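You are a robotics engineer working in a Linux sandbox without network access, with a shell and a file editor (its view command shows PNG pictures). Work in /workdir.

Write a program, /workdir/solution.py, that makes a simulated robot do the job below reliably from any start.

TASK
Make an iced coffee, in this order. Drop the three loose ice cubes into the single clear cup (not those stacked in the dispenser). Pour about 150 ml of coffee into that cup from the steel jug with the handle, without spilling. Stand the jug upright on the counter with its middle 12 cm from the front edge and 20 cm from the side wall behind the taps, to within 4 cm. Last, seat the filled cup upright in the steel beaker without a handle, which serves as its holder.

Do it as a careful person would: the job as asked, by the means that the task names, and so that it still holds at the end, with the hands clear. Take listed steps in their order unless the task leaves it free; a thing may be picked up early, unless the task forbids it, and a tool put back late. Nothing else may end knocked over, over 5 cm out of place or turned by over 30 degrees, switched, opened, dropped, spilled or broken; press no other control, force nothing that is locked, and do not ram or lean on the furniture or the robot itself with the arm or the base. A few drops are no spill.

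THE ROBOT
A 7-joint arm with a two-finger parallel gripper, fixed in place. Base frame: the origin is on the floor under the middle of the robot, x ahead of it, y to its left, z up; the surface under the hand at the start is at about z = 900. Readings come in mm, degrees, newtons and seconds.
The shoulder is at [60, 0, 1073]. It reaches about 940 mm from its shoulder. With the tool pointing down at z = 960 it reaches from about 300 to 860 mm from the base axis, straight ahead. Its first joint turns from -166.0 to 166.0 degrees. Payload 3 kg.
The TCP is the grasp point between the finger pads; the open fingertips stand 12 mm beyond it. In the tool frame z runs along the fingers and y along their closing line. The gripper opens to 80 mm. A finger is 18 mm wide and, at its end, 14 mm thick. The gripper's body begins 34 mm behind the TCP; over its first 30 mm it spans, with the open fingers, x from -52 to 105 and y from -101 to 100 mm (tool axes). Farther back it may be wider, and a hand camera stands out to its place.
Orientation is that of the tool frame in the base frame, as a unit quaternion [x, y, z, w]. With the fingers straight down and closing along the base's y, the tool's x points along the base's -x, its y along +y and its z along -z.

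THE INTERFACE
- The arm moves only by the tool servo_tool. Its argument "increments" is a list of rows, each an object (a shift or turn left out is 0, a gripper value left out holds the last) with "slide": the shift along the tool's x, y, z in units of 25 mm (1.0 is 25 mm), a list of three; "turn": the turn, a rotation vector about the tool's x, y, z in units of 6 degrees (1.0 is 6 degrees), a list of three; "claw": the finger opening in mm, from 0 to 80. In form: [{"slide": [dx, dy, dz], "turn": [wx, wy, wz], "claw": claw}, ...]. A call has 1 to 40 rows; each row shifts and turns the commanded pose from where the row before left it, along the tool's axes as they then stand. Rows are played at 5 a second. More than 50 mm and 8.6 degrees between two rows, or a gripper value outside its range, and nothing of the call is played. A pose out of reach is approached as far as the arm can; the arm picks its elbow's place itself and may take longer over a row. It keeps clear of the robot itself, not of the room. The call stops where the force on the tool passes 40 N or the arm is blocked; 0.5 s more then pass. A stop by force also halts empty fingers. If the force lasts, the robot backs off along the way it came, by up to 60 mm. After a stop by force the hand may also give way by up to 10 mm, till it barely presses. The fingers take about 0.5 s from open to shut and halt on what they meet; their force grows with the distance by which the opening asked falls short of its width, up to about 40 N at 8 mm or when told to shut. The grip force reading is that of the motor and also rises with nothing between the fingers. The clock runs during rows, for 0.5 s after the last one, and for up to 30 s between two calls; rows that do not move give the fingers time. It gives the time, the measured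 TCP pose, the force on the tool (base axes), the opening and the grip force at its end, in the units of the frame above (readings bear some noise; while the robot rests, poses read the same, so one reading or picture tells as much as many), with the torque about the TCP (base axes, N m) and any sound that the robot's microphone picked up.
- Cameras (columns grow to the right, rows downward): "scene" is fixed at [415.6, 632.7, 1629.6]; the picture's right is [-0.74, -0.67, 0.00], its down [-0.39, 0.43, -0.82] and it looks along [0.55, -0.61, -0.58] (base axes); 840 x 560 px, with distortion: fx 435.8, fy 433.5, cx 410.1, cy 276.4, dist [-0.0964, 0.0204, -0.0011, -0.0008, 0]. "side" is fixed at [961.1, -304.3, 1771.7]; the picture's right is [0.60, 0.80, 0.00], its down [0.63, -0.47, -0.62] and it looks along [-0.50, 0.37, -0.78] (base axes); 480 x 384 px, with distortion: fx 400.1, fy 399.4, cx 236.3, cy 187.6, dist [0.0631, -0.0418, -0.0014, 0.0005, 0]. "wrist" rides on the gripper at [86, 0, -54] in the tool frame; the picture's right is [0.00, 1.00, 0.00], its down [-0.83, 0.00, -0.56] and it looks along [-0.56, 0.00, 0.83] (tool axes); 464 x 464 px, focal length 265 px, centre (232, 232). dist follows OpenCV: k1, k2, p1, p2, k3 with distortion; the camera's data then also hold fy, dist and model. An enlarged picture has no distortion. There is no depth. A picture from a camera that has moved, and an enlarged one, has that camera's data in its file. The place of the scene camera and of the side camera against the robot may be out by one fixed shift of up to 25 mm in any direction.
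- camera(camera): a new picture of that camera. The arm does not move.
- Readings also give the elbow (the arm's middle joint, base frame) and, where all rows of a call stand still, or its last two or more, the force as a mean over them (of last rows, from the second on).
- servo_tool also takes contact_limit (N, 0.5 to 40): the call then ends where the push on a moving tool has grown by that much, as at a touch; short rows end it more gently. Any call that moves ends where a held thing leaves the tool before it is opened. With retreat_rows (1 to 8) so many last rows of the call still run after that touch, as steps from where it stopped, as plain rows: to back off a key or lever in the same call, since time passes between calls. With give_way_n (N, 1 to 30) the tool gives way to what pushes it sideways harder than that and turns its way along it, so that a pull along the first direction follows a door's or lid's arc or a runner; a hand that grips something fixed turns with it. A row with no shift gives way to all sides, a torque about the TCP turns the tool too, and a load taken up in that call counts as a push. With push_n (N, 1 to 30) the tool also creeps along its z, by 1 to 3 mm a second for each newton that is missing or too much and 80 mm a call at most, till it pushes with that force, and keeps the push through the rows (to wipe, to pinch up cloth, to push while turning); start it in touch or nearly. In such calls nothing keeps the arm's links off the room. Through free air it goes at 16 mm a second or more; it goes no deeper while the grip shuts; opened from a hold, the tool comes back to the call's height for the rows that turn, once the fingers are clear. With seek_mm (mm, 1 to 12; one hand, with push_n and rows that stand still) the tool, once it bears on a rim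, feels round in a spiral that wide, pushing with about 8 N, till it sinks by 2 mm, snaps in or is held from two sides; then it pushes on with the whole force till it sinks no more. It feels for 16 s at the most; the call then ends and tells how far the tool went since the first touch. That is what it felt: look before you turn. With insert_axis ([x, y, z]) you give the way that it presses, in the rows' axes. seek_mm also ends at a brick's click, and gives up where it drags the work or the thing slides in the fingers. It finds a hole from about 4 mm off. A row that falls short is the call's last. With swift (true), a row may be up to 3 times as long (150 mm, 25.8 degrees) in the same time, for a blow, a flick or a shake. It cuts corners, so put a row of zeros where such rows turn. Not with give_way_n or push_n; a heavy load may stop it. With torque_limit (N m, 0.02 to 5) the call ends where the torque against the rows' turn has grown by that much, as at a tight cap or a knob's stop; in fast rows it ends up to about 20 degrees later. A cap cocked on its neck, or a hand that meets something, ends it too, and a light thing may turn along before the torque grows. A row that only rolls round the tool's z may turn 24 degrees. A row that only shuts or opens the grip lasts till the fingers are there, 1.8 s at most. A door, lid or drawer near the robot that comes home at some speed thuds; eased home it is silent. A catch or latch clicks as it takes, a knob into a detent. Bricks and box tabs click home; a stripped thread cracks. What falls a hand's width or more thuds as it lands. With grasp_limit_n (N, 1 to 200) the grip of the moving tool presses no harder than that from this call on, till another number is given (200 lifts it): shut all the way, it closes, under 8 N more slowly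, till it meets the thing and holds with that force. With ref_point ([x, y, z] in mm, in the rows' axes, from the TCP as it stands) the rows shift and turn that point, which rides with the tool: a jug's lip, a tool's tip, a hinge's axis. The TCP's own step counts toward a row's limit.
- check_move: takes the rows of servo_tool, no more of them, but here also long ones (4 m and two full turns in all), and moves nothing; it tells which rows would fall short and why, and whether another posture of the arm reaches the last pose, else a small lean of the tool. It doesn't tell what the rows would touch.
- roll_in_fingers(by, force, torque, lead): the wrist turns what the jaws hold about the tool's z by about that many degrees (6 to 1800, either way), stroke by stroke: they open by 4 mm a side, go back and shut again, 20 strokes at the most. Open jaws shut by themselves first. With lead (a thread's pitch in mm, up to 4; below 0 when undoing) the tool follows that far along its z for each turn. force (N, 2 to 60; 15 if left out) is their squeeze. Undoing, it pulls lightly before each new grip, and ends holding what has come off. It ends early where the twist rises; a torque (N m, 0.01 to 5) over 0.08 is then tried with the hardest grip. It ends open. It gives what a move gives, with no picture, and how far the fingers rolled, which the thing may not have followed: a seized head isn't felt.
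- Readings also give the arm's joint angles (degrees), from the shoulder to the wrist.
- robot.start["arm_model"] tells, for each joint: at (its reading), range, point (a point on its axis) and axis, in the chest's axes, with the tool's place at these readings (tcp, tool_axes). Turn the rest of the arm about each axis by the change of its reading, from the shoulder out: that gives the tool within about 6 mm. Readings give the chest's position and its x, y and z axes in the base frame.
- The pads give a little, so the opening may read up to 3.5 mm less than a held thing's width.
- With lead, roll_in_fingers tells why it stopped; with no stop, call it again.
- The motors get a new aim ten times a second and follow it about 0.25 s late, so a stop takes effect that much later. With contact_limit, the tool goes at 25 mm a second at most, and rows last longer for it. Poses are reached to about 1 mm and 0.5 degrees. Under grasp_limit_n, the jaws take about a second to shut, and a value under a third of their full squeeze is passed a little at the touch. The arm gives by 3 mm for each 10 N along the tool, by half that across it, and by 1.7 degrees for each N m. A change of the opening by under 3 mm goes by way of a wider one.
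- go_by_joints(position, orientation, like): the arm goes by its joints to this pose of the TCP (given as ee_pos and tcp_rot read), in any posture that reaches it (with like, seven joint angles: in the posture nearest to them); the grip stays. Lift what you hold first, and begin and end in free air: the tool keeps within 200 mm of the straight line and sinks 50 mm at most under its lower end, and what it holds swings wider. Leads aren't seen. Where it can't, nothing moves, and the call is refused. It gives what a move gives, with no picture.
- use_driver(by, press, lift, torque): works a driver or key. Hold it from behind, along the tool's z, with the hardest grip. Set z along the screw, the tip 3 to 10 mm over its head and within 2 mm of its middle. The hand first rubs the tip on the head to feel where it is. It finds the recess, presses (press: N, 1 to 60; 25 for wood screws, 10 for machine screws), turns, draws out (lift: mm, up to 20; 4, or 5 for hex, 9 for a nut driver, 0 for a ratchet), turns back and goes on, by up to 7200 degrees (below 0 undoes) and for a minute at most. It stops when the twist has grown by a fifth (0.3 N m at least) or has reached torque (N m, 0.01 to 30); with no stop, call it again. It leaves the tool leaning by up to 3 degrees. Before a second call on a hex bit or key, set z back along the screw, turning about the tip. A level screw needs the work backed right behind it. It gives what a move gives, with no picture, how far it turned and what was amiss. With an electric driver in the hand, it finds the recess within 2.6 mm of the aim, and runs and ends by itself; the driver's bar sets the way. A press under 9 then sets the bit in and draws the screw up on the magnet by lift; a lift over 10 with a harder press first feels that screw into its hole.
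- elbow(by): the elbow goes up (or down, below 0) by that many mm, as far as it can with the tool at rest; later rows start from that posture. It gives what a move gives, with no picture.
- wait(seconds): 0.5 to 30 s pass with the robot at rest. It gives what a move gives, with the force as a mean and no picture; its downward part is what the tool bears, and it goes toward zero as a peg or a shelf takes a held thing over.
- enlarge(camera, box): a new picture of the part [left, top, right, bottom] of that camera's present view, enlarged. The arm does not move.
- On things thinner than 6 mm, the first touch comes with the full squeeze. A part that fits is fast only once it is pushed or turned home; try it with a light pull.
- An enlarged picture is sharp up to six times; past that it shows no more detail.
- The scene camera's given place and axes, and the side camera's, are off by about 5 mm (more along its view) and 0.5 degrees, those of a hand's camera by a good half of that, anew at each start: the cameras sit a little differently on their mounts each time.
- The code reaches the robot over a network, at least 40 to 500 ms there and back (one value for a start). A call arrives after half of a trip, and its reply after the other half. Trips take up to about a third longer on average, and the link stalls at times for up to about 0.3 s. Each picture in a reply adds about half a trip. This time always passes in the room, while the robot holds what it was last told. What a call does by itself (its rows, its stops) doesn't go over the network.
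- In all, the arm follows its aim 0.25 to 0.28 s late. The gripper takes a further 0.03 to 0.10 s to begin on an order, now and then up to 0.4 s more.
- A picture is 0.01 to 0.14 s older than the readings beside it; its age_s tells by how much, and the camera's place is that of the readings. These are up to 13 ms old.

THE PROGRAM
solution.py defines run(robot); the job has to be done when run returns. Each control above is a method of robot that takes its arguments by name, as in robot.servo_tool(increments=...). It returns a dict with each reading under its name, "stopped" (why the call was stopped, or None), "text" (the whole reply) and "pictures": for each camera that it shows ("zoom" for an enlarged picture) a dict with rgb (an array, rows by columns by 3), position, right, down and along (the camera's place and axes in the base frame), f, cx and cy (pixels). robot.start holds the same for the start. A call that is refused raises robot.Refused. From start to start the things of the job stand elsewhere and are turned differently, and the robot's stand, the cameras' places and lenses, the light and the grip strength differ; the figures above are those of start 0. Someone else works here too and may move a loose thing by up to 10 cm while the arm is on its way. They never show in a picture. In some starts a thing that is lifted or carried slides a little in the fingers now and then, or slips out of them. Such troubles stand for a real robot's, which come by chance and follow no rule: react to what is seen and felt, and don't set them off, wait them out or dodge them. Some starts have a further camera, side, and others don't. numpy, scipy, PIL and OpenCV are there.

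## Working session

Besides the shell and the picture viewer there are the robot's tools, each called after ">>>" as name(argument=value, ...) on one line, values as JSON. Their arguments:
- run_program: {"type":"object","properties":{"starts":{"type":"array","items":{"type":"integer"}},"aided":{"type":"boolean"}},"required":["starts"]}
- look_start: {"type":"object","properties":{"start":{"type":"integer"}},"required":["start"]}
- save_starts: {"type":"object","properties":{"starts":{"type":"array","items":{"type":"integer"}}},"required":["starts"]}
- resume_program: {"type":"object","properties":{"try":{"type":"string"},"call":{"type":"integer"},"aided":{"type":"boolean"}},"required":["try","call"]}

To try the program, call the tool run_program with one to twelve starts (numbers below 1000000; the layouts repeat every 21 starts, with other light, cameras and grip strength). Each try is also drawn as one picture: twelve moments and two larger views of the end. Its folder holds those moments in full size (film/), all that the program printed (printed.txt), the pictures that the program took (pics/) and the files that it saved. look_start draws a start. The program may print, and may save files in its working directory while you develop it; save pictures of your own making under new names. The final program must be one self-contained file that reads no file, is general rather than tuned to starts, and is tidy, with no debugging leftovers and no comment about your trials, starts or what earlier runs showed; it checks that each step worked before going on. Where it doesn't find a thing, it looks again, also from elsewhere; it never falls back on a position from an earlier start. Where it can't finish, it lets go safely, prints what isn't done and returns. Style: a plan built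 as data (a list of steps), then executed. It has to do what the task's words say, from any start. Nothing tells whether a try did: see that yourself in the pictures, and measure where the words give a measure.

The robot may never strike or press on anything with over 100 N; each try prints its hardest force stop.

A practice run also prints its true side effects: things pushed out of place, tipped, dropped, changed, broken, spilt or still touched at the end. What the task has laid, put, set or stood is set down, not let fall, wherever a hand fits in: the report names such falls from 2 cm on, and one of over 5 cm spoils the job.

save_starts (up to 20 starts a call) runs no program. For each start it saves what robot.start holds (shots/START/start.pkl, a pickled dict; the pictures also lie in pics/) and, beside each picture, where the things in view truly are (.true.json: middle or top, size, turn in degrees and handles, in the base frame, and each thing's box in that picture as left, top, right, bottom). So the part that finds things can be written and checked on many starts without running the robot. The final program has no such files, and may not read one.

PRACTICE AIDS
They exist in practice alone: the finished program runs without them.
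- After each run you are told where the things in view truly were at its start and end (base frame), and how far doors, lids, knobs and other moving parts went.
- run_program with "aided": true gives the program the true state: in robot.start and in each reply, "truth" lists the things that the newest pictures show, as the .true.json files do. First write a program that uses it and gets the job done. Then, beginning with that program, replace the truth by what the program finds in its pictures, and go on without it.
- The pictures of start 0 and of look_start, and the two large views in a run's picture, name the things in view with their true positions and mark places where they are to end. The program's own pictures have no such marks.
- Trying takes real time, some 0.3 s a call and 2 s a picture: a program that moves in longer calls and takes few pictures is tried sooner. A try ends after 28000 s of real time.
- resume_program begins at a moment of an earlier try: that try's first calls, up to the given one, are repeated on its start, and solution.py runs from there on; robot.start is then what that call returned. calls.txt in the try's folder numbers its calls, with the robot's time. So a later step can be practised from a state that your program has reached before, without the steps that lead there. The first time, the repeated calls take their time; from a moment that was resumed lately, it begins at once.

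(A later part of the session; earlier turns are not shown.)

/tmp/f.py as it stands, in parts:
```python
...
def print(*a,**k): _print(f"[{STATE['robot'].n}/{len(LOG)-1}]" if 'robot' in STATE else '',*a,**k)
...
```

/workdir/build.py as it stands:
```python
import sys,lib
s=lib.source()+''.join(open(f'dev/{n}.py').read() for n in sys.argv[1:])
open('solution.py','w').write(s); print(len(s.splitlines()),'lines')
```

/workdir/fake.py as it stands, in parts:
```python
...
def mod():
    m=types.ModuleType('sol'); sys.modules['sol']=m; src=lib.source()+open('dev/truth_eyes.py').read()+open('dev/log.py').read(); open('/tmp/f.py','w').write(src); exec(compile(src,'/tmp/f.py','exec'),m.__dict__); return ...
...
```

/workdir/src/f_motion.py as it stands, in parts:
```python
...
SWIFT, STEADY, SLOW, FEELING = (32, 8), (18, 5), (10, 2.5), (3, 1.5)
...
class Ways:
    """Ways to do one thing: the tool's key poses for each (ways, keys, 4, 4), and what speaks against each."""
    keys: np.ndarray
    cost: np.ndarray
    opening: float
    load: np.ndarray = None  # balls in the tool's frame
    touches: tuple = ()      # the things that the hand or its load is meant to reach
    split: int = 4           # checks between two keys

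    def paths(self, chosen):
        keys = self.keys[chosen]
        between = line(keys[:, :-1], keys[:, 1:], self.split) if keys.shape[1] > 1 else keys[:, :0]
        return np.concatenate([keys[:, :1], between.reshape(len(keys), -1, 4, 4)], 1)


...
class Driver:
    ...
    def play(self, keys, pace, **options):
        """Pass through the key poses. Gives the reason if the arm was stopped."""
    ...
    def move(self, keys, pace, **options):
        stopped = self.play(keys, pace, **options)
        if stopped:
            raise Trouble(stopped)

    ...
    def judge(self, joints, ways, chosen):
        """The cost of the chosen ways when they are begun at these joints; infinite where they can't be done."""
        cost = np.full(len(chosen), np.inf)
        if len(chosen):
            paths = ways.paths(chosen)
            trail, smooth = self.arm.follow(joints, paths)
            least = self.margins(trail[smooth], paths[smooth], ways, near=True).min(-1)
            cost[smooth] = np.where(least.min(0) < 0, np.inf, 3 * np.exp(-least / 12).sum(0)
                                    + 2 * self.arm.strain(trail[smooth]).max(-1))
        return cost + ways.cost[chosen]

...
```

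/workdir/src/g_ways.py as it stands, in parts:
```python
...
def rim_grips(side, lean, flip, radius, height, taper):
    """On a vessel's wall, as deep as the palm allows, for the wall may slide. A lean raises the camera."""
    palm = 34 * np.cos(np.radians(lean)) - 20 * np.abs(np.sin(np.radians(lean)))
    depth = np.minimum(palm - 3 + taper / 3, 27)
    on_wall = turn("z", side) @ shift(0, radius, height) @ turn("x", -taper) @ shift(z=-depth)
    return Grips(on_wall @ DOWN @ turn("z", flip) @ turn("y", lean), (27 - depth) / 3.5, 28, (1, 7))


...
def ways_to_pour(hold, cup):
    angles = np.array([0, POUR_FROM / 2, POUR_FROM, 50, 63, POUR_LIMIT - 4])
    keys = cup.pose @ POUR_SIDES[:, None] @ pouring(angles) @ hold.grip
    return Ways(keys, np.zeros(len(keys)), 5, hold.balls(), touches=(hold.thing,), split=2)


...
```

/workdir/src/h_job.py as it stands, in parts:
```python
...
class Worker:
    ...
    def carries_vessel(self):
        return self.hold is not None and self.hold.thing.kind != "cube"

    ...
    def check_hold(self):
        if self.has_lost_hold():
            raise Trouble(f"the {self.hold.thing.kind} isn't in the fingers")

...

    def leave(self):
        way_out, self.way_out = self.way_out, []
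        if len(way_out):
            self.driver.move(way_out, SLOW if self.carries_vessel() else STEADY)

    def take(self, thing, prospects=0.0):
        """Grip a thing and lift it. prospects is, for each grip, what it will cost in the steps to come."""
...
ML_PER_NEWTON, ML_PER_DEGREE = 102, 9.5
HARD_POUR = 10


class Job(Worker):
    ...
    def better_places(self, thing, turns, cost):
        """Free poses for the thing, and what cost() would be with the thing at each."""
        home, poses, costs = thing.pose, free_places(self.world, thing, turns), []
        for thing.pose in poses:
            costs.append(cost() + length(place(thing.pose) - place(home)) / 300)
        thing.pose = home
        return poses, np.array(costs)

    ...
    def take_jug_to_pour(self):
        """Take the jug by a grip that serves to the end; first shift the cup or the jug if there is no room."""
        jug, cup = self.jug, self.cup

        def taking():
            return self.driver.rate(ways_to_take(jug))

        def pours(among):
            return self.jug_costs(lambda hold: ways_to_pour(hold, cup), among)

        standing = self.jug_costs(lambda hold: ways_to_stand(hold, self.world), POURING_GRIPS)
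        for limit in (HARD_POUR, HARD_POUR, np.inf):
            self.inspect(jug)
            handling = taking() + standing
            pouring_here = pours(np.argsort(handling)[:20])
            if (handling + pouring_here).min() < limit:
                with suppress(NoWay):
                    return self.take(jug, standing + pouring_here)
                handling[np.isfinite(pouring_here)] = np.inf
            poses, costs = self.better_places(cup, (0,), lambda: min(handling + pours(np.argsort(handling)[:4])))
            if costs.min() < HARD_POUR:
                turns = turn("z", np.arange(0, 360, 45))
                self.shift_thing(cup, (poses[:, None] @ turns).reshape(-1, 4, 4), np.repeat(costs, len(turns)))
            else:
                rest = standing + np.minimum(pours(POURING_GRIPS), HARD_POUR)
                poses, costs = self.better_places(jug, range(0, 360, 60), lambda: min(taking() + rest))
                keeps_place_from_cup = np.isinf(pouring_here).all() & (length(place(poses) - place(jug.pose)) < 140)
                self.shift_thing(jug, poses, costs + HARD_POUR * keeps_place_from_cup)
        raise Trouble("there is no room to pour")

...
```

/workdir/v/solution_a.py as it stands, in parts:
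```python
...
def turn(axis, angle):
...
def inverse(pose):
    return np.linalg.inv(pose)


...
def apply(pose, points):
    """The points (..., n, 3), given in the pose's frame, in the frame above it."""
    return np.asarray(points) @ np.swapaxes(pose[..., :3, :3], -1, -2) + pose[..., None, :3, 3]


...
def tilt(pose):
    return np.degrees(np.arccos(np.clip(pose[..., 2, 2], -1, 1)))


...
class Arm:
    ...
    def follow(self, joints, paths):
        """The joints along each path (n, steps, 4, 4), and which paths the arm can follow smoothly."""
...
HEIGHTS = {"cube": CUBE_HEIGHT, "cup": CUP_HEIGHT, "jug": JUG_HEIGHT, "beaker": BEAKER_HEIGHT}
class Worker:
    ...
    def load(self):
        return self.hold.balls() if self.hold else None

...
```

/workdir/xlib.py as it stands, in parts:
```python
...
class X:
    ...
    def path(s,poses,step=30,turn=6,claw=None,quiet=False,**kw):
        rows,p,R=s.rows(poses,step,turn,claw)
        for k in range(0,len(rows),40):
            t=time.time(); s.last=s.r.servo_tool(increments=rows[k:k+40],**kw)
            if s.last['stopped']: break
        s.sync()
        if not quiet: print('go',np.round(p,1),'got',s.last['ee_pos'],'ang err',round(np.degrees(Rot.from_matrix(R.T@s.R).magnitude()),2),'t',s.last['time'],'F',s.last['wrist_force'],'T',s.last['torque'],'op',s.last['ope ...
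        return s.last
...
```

>>> resume_program(try="036_start100", call=161, aided=true)

```text
start 100: the program ran to its end; ended at 428 s after 1 calls; force stops 0; side effects: milk jug tipped; milk jug is still touched; picture: runs/039_start100/film.png
truly, at the start (base frame, mm): ice cube middle [634.0, 3.0, 909.0], turned 126.0 degrees; plastic cup middle [494.0, 593.0, 959.0], turned -138.0 degrees; ice cube middle [542.0, 178.0, 909.0], turned 178.0 degrees; ice cube middle [519.0, 119.0, 909.0], turned 166.0 degrees; steel milk jug middle [341.0, 305.0, 955.0], turned 0.0 degrees; right counter corner top [523.0, 198.0, 900.0], turned -45.0 degrees; steel beaker middle [742.0, 472.0, 944.0], turned -37.0 degrees
truly, at the end (base frame, mm): ice cube middle [502.0, 606.0, 944.0], turned -54.0 degrees; plastic cup middle [498.0, 593.0, 959.0], turned -138.0 degrees; ice cube middle [511.0, 578.0, 944.0], turned 57.0 degrees; ice cube middle [485.0, 581.0, 940.0], turned 168.0 degrees; steel milk jug middle [402.0, 609.0, 1072.0], turned 165.0 degrees; right counter corner top [523.0, 198.0, 900.0], turned -45.0 degrees; steel beaker middle [742.0, 472.0, 944.0], turned -37.0 degrees; right pick-up tray middle [283.0, 462.0, 916.0], slid to 0.0 (shut 0.0, open 135.0); middle pick-up tray middle [140.0, 605.0, 916.0], slid to 0.0 (shut 0.0, open 135.0); ristretto key middle [792.0, 797.0, 1254.0], slid to -0.0 (shut 0.0, open 2.0); espresso key middle [813.0, 752.0, 1254.0], slid to -0.0 (shut 0.0, open 2.0); double key middle [834.0, 707.0, 1254.0], slid to -0.0 (shut 0.0, open 2.0); lungo key middle [855.0, 661.0, 1254.0], slid to -0.0 (shut 0.0, open 2.0)
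truly, parts that move: right pick-up tray slides from 0 (shut) to 135 (open) mm: 0 at the start, 0 to 0 on the way, 0 at the end; hot water key slides from 0 (shut) to 2 (open) mm: -0 at the start, -0 to -0 on the way, -0 at the end; americano key slides from 0 (shut) to 2 (open) mm: -0 at the start, -0 to -0 on the way, -0 at the end; rinse key slides from 0 (shut) to 2 (open) mm: -0 at the start, -0 to -0 on the way, -0 at the end; lungo key slides from 0 (shut) to 2 (open) mm: -0 at the start, -0 to -0 on the way, -0 at the end; stop key slides from 0 (shut) to 2 (open) mm: -0 at the start, -0 to -0 on the way, -0 at the end; double key slides from 0 (shut) to 2 (open) mm: -0 at the start, -0 to -0 on the way, -0 at the end; espresso key slides from 0 (shut) to 2 (open) mm: -0 at the start, -0 to -0 on the way, -0 at the end
time: 427.6
ee_pos: [444.1, 627.7, 1087.5]
tcp_rot: [0.84, 0.066, -0.486, -0.232]
wrist_force: [-0.9, 0.1, -3.2]
torque: [0.07, -0.19, 0.0]
opening: 4.3
grip_force: 32.0
joint angles: [28.6, 75.6, 67.9, 26.9, 1.1, 105.5, -123.6]
elbow: [295.2, 216.5, 1122.7]
joints allow a turn about the tool's z of: [0.0, 0.0]
chest position: [0.0, 0.2, 1073.1]
chest axes: [[1.0, 0.0, 0.0], [0.0, 1.0, 0.0], [0.0, 0.0, 1.0]]
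[('plastic cup', [498.0, 593.0, 959.0], 0), ('steel milk jug', [402.0, 609.0, 1072.0], 65)]
taken
```

```bash
cd /workdir; python3 build.py
```

```text
1548 lines
```

```bash
cd /workdir; cat d1.py | head -30; python3 - <<'E'
import pickle,glob,numpy as np,sys
sys.path.insert(0,'.')
import fake; S=fake.mod()
for f in sorted(glob.glob('runs/0[23]*/log.pkl')):
    try: L=pickle.load(open(f,'rb'))['log']
    except Exception as e: continue
    out=[]; cur=None
    for e in L:
        if e['held'] in('jug','cup') and e.get('first') is not None:
            nm={'jug':'steel milk jug','cup':'plastic cup'}[e['held']]; t=[t for t in e['truth'] if t['name']==nm]
            if not t: continue
            t=t[0]; g=e['first']; key=g.tobytes()
            if cur is None or cur[0]!=key: cur=[key,e['held'],180-S.tilt(g),S.HEIGHTS[e['held']]-g[2,3],[]]; out.append(cur)
            c=S.apply(S.inverse(e['tool']),np.array([t['centre']],float))[0]; c=S.apply(g,c[None])[0]
            if S.tilt(e['tool']@S.inverse(g))<5: cur[4].append(S.HEIGHTS[e['held']]/2-c[2])
    s=[f"{k} lean{l:.0f} depth{d:.0f} slide{np.round(v).astype(int).tolist()}" for _,k,l,d,v in out if v and max(v)>5]
    if s: print(f[5:16],s)
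E
```

```text
# per-picture table: fits against truth, hold against truth
from ds import *
import sys
def rows(d,lo=0,hi=999,kinds=None):
    L=lg.load(d)
    for i,e in enumerate(L['log']):
        if not lo<=i<=hi: continue
        out=[]
        for k,p0,p,s,who in e.get('fits',[]):
            T=[true_pose(t) for t in e['truth'] if NAMES[t['name']]==k]
            if T:
                t=min(T,key=lambda t:length(place(t)-place(p))); er=(place(p)-place(t))[:2]
                out.append(f"{k}{'*' if who=='confirm' else ''} s{s:.2f} d{length(place(p)-place(p0)):.0f} e{length(er):.1f}"+(f"/{wrap(heading(p)-heading(t),PERIOD[k]):.0f}" if PERIOD[k] else ''))
            else: out.append(f"{k} s{s:.2f} untrue")
        h=''
        if e['held'] in('jug','cup'):
            k=e['held']; t=[t for t in e['truth'] if NAMES[t['name']]==k]; p=e['tool']@inverse(e['grip']); c=place(p@(shift(-18,0,55) if k=='jug' else shift(0,0,59)))
            h=f"HOLD {k} seen{int(e['seen'])} depth{H[k]-place(e['grip'])[2]:.0f} sw{gap_between(e['grip'],e['first'])[1]:.0f} op{e['opening']:.1f} ml{e['poured']:.0f}"
            if t: h+=f" err{(p[:3,:3].T@(np.array(t[0]['centre'])-c)).round().astype(int)} tilt{tilt(p):.0f}/{t[0]['tilt']}"
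        print(i,e['n'],'/'.join(e['who'][:2]),h,'|',' | '.join(out))
if __name__=='__main__': rows(sys.argv[1],*map(int,sys.argv[2:]))
026_start1/ ['jug lean30 depth17 slide[27, 27]', 'jug lean30 depth17 slide[0, 13, 13]']
027_start5/ ['jug lean11 depth24 slide[1, 5, 5, 6, 5]']
028_start4/ ['cup lean13 depth26 slide[1, 11, 11]']
028_start6/ ['jug lean11 depth24 slide[1, 5, 6]']
029_start16 ['jug lean20 depth21 slide[1, 4, 9, 9, 9]']
029_start17 ['jug lean4 depth27 slide[18, 18]', 'cup lean14 depth25 slide[0, 7, 6]']
030_start7/ ['jug lean11 depth25 slide[0, 19, 18]', 'jug lean11 depth24 slide[0, 11]']
031_start18 ['jug lean4 depth25 slide[0, 3, 2, 2, 10, 10, 10]']
037_start10 ['jug lean21 depth20 slide[1, 1, 1, 3, 5]', 'cup lean25 depth20 slide[0, 11, 12]']
```

```bash
cd /workdir; python3 - <<'E'
import glob
from PIL import Image,ImageDraw
W=Image.new('RGB',(1600,3*200))
for r,(run,lo) in enumerate((('036_start104',33),('036_start110',33),('036_start100',50))):
    fs=sorted(glob.glob(f'runs/{run}/pics/*_wrist.png'))[1:]
    idx=list(range(lo,lo+8)) if r else [34,35,39,40,41,42,43,44]
    if r==2: idx=[34,36,45,53,54,55,56,57]
    for k,i in enumerate(idx):
        im=Image.open(fs[i]).resize((200,200)); ImageDraw.Draw(im).text((4,4),f'{run[-3:]} {i}',fill='cyan'); W.paste(im,(k*200,r*200))
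W.save('v/s.png')
E
```

```text
(no output)
```

View /workdir/v/s.png

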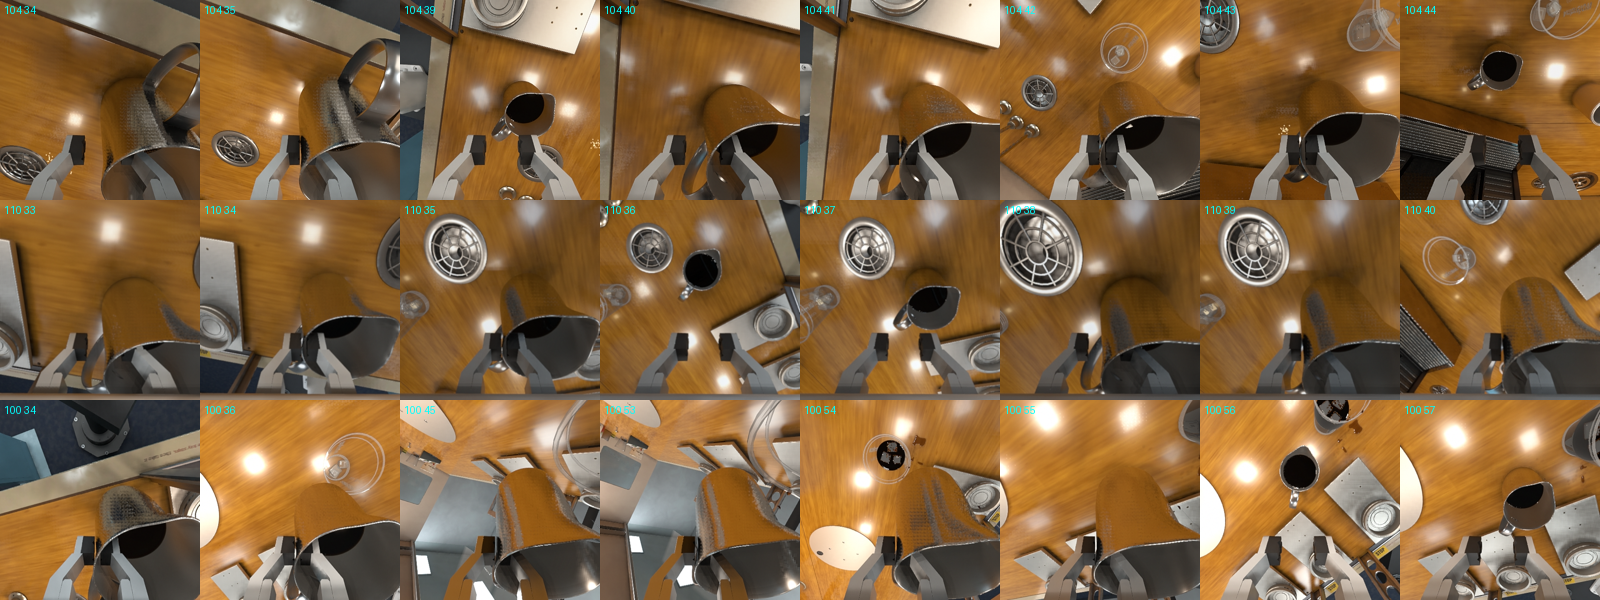

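```bash
cd /workdir; cp -r src src_v2; python3 - <<'E'
def rep(p,a,b):
    s=open(p).read(); assert a in s,a; open(p,'w').write(s.replace(a,b))
rep('src/f_motion.py','''    split: int = 4           # checks between two keys
''','''    split: int = 4           # checks between two keys
    bend: float = 0          # the least bend of the elbow, where some reach has to be kept in hand
''')
rep('src/f_motion.py','''            trail, smooth = self.arm.follow(joints, paths)
            least =''','''            trail, smooth = self.arm.follow(joints, paths)
            smooth &= trail[..., 3].min(-1) > ways.bend
            least =''')
rep('src/g_ways.py',"touches=(hold.thing,), split=2)","touches=(hold.thing,), split=2, bend=50)")
rep('src/g_ways.py',"(27 - depth) / 3.5, 28, (1, 7))","((27 - depth) / 3.3) ** 2, 28, (1, 7))")
rep('src/h_job.py','''        if len(way_out):
            self.driver.move(way_out, SLOW if self.carries_vessel() else STEADY)
''','''        if len(way_out) and self.driver.play(way_out, SLOW if self.carries_vessel() else STEADY):
            self.check_hold()
            self.driver.move(way_out[-1], SLOW)
''')
rep('src/h_job.py','''    def leave(self):
''','''    def leave(self):
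        """Follow the way out; if the arm is stopped on it, go straight to its end."""
''')
s=open('src/h_job.py').read()
old=s[s.index('            if (handling + pouring_here).min() < limit:'):s.index('                turns = turn("z", np.arange(0, 360, 45))')]
rep('src/h_job.py',old,'''            poses, costs = self.better_places(cup, (0,), lambda: min(handling + pours(np.argsort(handling)[:4])))
            if (handling + pouring_here).min() < min(limit, costs.min(initial=np.inf) + SHIFTING):
                with suppress(NoWay):
                    return self.take(jug, standing + pouring_here)
            if (costs < limit).any():
''')
rep('src/h_job.py','HARD_POUR = 10\n','HARD_POUR, SHIFTING = 10, 2.5  # costs: of a pour that isn\'t worth trying, and of moving the cup first\n')
rep('src/h_job.py','first shift the cup or the jug if there is no room."""','first shift the cup or the jug if that makes room."""')
E
sed -n '/def take_jug_to_pour/,/there is no room/p' src/h_job.py
OMP_NUM_THREADS=1 python3 fake.py $(seq 0 10) > f1.txt 2>&1 & OMP_NUM_THREADS=1 python3 fake.py $(seq 11 20) > f2.txt 2>&1; wait; cat f1.txt f2.txt | cut -c1-250
```

```text
    def take_jug_to_pour(self):
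        """Take the jug by a grip that serves to the end; first shift the cup or the jug if that makes room."""
        jug, cup = self.jug, self.cup

        def taking():
            return self.driver.rate(ways_to_take(jug))

        def pours(among):
            return self.jug_costs(lambda hold: ways_to_pour(hold, cup), among)

        standing = self.jug_costs(lambda hold: ways_to_stand(hold, self.world), POURING_GRIPS)
        for limit in (HARD_POUR, HARD_POUR, np.inf):
            self.inspect(jug)
            handling = taking() + standing
            pouring_here = pours(np.argsort(handling)[:20])
            poses, costs = self.better_places(cup, (0,), lambda: min(handling + pours(np.argsort(handling)[:4])))
            if (handling + pouring_here).min() < min(limit, costs.min(initial=np.inf) + SHIFTING):
                with suppress(NoWay):
                    return self.take(jug, standing + pouring_here)
            if (costs < limit).any():
                turns = turn("z", np.arange(0, 360, 45))
                self.shift_thing(cup, (poses[:, None] @ turns).reshape(-1, 4, 4), np.repeat(costs, len(turns)))
            else:
                rest = standing + np.minimum(pours(POURING_GRIPS), HARD_POUR)
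                poses, costs = self.better_places(jug, range(0, 360, 60), lambda: min(taking() + rest))
                keeps_place_from_cup = np.isinf(pouring_here).all() & (length(place(poses) - place(jug.pose)) < 140)
                self.shift_thing(jug, poses, costs + HARD_POUR * keeps_place_from_cup)
        raise Trouble("there is no room to pour")
0 t 357 [168/58] cpu 17 pictures 59 rooms [ 38.2  23.   -0.4 -60.8] cub0 cub20 cub10 jug11 cup14 []
1 t 388 [187/65] cpu 18 pictures 66 rooms [ 50.7  33.   -0.7 -56. ] cub0 cub0 cub20 cup14 jug11 cup14 []
2 t 401 [188/65] cpu 17 pictures 66 rooms [ 26.4  27.5  -0.1 -47.5] cub0 cub0 cub22 cup14 jug11 cup45 []
3 t 366 [168/58] cpu 14 pictures 59 rooms [ 23.    8.   -0.2 -36.4] cub0 cub0 cub20 jug5 cup25 []
4 t 378 [187/65] cpu 25 pictures 66 rooms [ 49.6  23.   -0.3 -41.5] cub0 cub20 cub10 jug11 jug11 cup14 []
5 t 388 [188/65] cpu 22 pictures 66 rooms [ 27.8  18.5  -0.4 -70.1] cub20 cub10 cub22 cup14 jug11 cup36 []
6 t 384 [187/65] cpu 18 pictures 66 rooms [ 47.2  18.8  -0.3 -76. ] cub0 cub0 cub10 cup7 jug11 cup7 []
7 t 386 [186/65] cpu 17 pictures 66 rooms [ 32.4  19.6  -0.2 -61.4] cub0 cub0 cub20 cup14 jug11 cup14 []
8 t 328 [166/58] cpu 15 pictures 59 rooms [ 41.   27.5  -0.3 -36.3] cub0 cub22 cub22 jug11 cup14 []
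9 t 348 [167/58] cpu 15 pictures 59 rooms [ 32.   11.2  -0.1 -50.3] cub0 cub20 cub22 jug5 cup14 []
10 t 342 [167/58] cpu 15 pictures 59 rooms [ 50.7  21.2  -0.2 -32.6] cub0 cub20 cub20 jug11 cup14 []
11 t 379 [187/65] cpu 17 pictures 66 rooms [ 48.8  23.   -0.1 -50.2] cub0 cub0 cub20 cup7 jug5 cup14 []
12 t 377 [186/65] cpu 18 pictures 66 rooms [ 29.3  17.9  -0.2 -45.9] cub0 cub0 cub0 cup14 jug5 cup14 []
13 t 349 [168/58] cpu 15 pictures 59 rooms [ 42.2   7.2  -0.5 -50.8] cub0 cub0 cub31 jug11 cup25 []
14 t 353 [167/58] cpu 15 pictures 59 rooms [ 48.7  23.   -0.4 -73. ] cub0 cub20 cub20 jug11 cup14 []
15 t 354 [167/58] cpu 15 pictures 59 rooms [ 47.   23.   -0.2 -40. ] cub0 cub20 cub20 jug11 cup14 []
16 t 352 [169/58] cpu 16 pictures 59 rooms [ 25.7  30.7  -0.1 -57.4] cub0 cub0 cub0 jug21 cup25 SWING []
17 t 389 [187/65] cpu 17 pictures 66 rooms [ 27.6  23.   -0.1 -44. ] cub20 cub20 cub20 cup25 jug11 cup14 []
18 t 384 [186/65] cpu 17 pictures 66 rooms [ 42.7  23.   -0.  -31.9] cub0 cub0 cub20 cup7 jug5 cup7 []
19 t 350 [167/58] cpu 17 pictures 59 rooms [ 40.2  12.   -0.4 -77.4] cub0 cub0 cub30 jug21 cup25 []
20 t 389 [186/65] cpu 31 pictures 66 rooms [ 24.1  13.3  -0.3 -41.1] cub0 cub0 cub10 jug11 jug11 cup25 []
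```

```bash
cd /workdir; OMP_NUM_THREADS=1 python3 q1.py 19 > f1.txt 2>&1 & OMP_NUM_THREADS=1 python3 q1.py 16 > f2.txt 2>&1; wait; cat f1.txt | grep -v "take inf.*pour inf" | cut -c1-700; echo; cat f2.txt | grep -v "take inf.*pour inf" | cut -c1-700
```

```text
beaker [659. 631.   0.] [859. 341. 900.] 95
jug [182. 502.   0.] [382. 212. 900.] -34
cup [466. 613.   0.] [666. 323. 900.] 5
17 0.0 0.0 0.0 1.0 take 5.8 stand inf pour 3.9
22 0.0 0.0 30.0 0.0 take 14.6 stand 0.4 pour 2.1
25 0.0 15.0 0.0 1.0 take 6.5 stand inf pour 2.8
26 0.0 15.0 10.0 0.0 take 0.9 stand inf pour inf
28 0.0 15.0 20.0 0.0 take 4.3 stand 1.3 pour 3.1
30 0.0 15.0 30.0 0.0 take 15.9 stand 0.4 pour 1.8
32 0.0 30.0 0.0 0.0 take 1.6 stand inf pour 3.7
33 0.0 30.0 0.0 1.0 take 5.8 stand inf pour 2.6
34 0.0 30.0 10.0 0.0 take 0.8 stand inf pour 3.0
36 0.0 30.0 20.0 0.0 take 4.4 stand 1.3 pour 2.0
38 0.0 30.0 30.0 0.0 take 16.0 stand 0.5 pour 1.5
40 0.0 45.0 0.0 0.0 take 1.6 stand inf pour 4.2
41 0.0 45.0 0.0 1.0 take 4.8 stand inf pour 4.2
42 0.0 45.0 10.0 0.0 take 0.7 stand inf pour 3.0
44 0.0 45.0 20.0 0.0 take 4.9 stand 1.3 pour 2.3
46 0.0 45.0 30.0 0.0 take 16.3 stand 0.5 pour 1.9
65 1.0 0.0 0.0 1.0 take 5.2 stand inf pour 4.0
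70 1.0 0.0 30.0 0.0 take 15.5 stand 1.3 pour 2.1
73 1.0 15.0 0.0 1.0 take 5.8 stand inf pour 2.8
74 1.0 15.0 10.0 0.0 take 0.5 stand inf pour inf
76 1.0 15.0 20.0 0.0 take 4.2 stand 0.9 pour 3.1
78 1.0 15.0 30.0 0.0 take 15.8 stand 1.4 pour 1.8
80 1.0 30.0 0.0 0.0 take 1.4 stand inf pour 3.7
81 1.0 30.0 0.0 1.0 take 6.0 stand inf pour 2.7
82 1.0 30.0 10.0 0.0 take 0.5 stand inf pour 3.1
84 1.0 30.0 20.0 0.0 take 4.3 stand 0.9 pour inf
86 1.0 30.0 30.0 0.0 take 15.0 stand 1.4 pour inf
88 1.0 45.0 0.0 0.0 take 1.4 stand inf pour 4.2
89 1.0 45.0 0.0 1.0 take 5.8 stand inf pour 4.2
90 1.0 45.0 10.0 0.0 take 0.6 stand inf pour 3.4
92 1.0 45.0 20.0 0.0 take 4.7 stand 0.9 pour 2.9
94 1.0 45.0 30.0 0.0 take 16.1 stand 1.3 pour 2.5
[130. 390.   0.] 9.6; [230. 390.   0.] 10.5; [330. 490.   0.] 7.7; [380. 440.   0.] 9.3; [380. 490.   0.] 7.6; [380. 540.   0.] 7.5; [380. 590.   0.] 7.4; [380. 640.   0.] 7.4; [380. 690.   0.] 7.5; [380. 740.   0.] 8.5; [430. 390.   0.] inf; [430. 440.   0.] 8.8; [430. 490.   0.] 7.7; [430. 540.   0.] 7.5; [430. 590.   0.] 7.3; [430. 640.   0.] 7.3; [430. 690.   0.] 8.4; [430. 740.   0.] 9.2; [480. 290.   0.] inf; [480. 340.   0.] inf; [480. 390.   0.] inf; [480. 440.   0.] 9.6; [480. 490.   0.] 8.5; [480. 540.   0.] 7.8; [480. 590.   0.] 8.3; [480. 640.   0.] 8.4; [480. 690.   0.] inf; [480. 740.   0.] inf; [530. 290.   0.] inf; [530. 340.   0.] inf; [530. 390.   0.] 10.3; [530. 440.   0.]

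beaker [509. 349.   0.] [742. 472. 900.] -82
jug [ 94. 527.   0.] [323. 305. 900.] 135
cup [419. 610.   0.] [494. 593. 900.] 177
17 0.0 0.0 0.0 1.0 take 8.4 stand 0.0 pour 3.9
25 0.0 15.0 0.0 1.0 take 6.8 stand 0.0 pour 2.8
26 0.0 15.0 10.0 0.0 take 1.9 stand 0.0 pour inf
28 0.0 15.0 20.0 0.0 take 5.8 stand 0.0 pour inf
30 0.0 15.0 30.0 0.0 take 15.1 stand 0.0 pour 1.8
32 0.0 30.0 0.0 0.0 take 4.7 stand 0.0 pour 3.8
33 0.0 30.0 0.0 1.0 take 7.7 stand 0.0 pour 2.7
34 0.0 30.0 10.0 0.0 take 1.4 stand 0.0 pour inf
36 0.0 30.0 20.0 0.0 take 4.4 stand 0.0 pour 2.0
38 0.0 30.0 30.0 0.0 take 14.1 stand 0.0 pour 1.6
40 0.0 45.0 0.0 0.0 take inf stand 0.0 pour 4.2
41 0.0 45.0 0.0 1.0 take inf stand 0.0 pour 4.2
42 0.0 45.0 10.0 0.0 take 3.0 stand 0.0 pour inf
44 0.0 45.0 20.0 0.0 take 5.0 stand 0.0 pour 2.3
46 0.0 45.0 30.0 0.0 take 14.2 stand 0.0 pour 1.9
65 1.0 0.0 0.0 1.0 take inf stand 0.0 pour 4.3
70 1.0 0.0 30.0 0.0 take inf stand 0.0 pour 2.1
73 1.0 15.0 0.0 1.0 take 8.7 stand 0.0 pour inf
78 1.0 15.0 30.0 0.0 take 16.1 stand 0.0 pour inf
81 1.0 30.0 0.0 1.0 take 6.8 stand 0.0 pour inf
86 1.0 30.0 30.0 0.0 take 14.8 stand 0.0 pour inf
88 1.0 45.0 0.0 0.0 take 4.6 stand 0.0 pour inf
89 1.0 45.0 0.0 1.0 take 7.3 stand 0.0 pour inf
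90 1.0 45.0 10.0 0.0 take 1.9 stand 0.0 pour inf
92 1.0 45.0 20.0 0.0 take 4.8 stand 0.0 pour inf
94 1.0 45.0 30.0 0.0 take 14.1 stand 0.0 pour inf
[130. 390.   0.] 5.7; [180. 390.   0.] 5.5; [230. 390.   0.] 6.0; [230. 440.   0.] 5.2; [230. 490.   0.] 5.1; [280. 440.   0.] 5.7; [280. 490.   0.] 5.0; [330. 490.   0.] 5.2; [380. 440.   0.] inf; [380. 490.   0.] inf; [380. 540.   0.] 4.7; [380. 590.   0.] 4.5; [380. 640.   0.] 4.5; [380. 690.   0.] 4.7; [380. 740.   0.] 4.9; [430. 440.   0.] inf; [430. 490.   0.] inf; [430. 540.   0.] inf; [430. 590.   0.] inf; [430. 640.   0.] inf; [430. 690.   0.] inf; [430. 740.   0.] inf; [480. 490.   0.] inf; [480. 540.   0.] inf; [480. 590.   0.] inf; [480. 640.   0.] inf; [480. 690.   0.] inf; [480. 740.   0.] inf; [530. 490.   0.] inf; [530. 540.   0.] inf; [530. 590.   0.] inf; [530. 640.   0.] i
```

```bash
cd /workdir; awk 'length>120{print FILENAME": "FNR": "length}' src/*.py; python3 build.py; cp solution.py v/solution_b.py
```

```text
1551 lines
```

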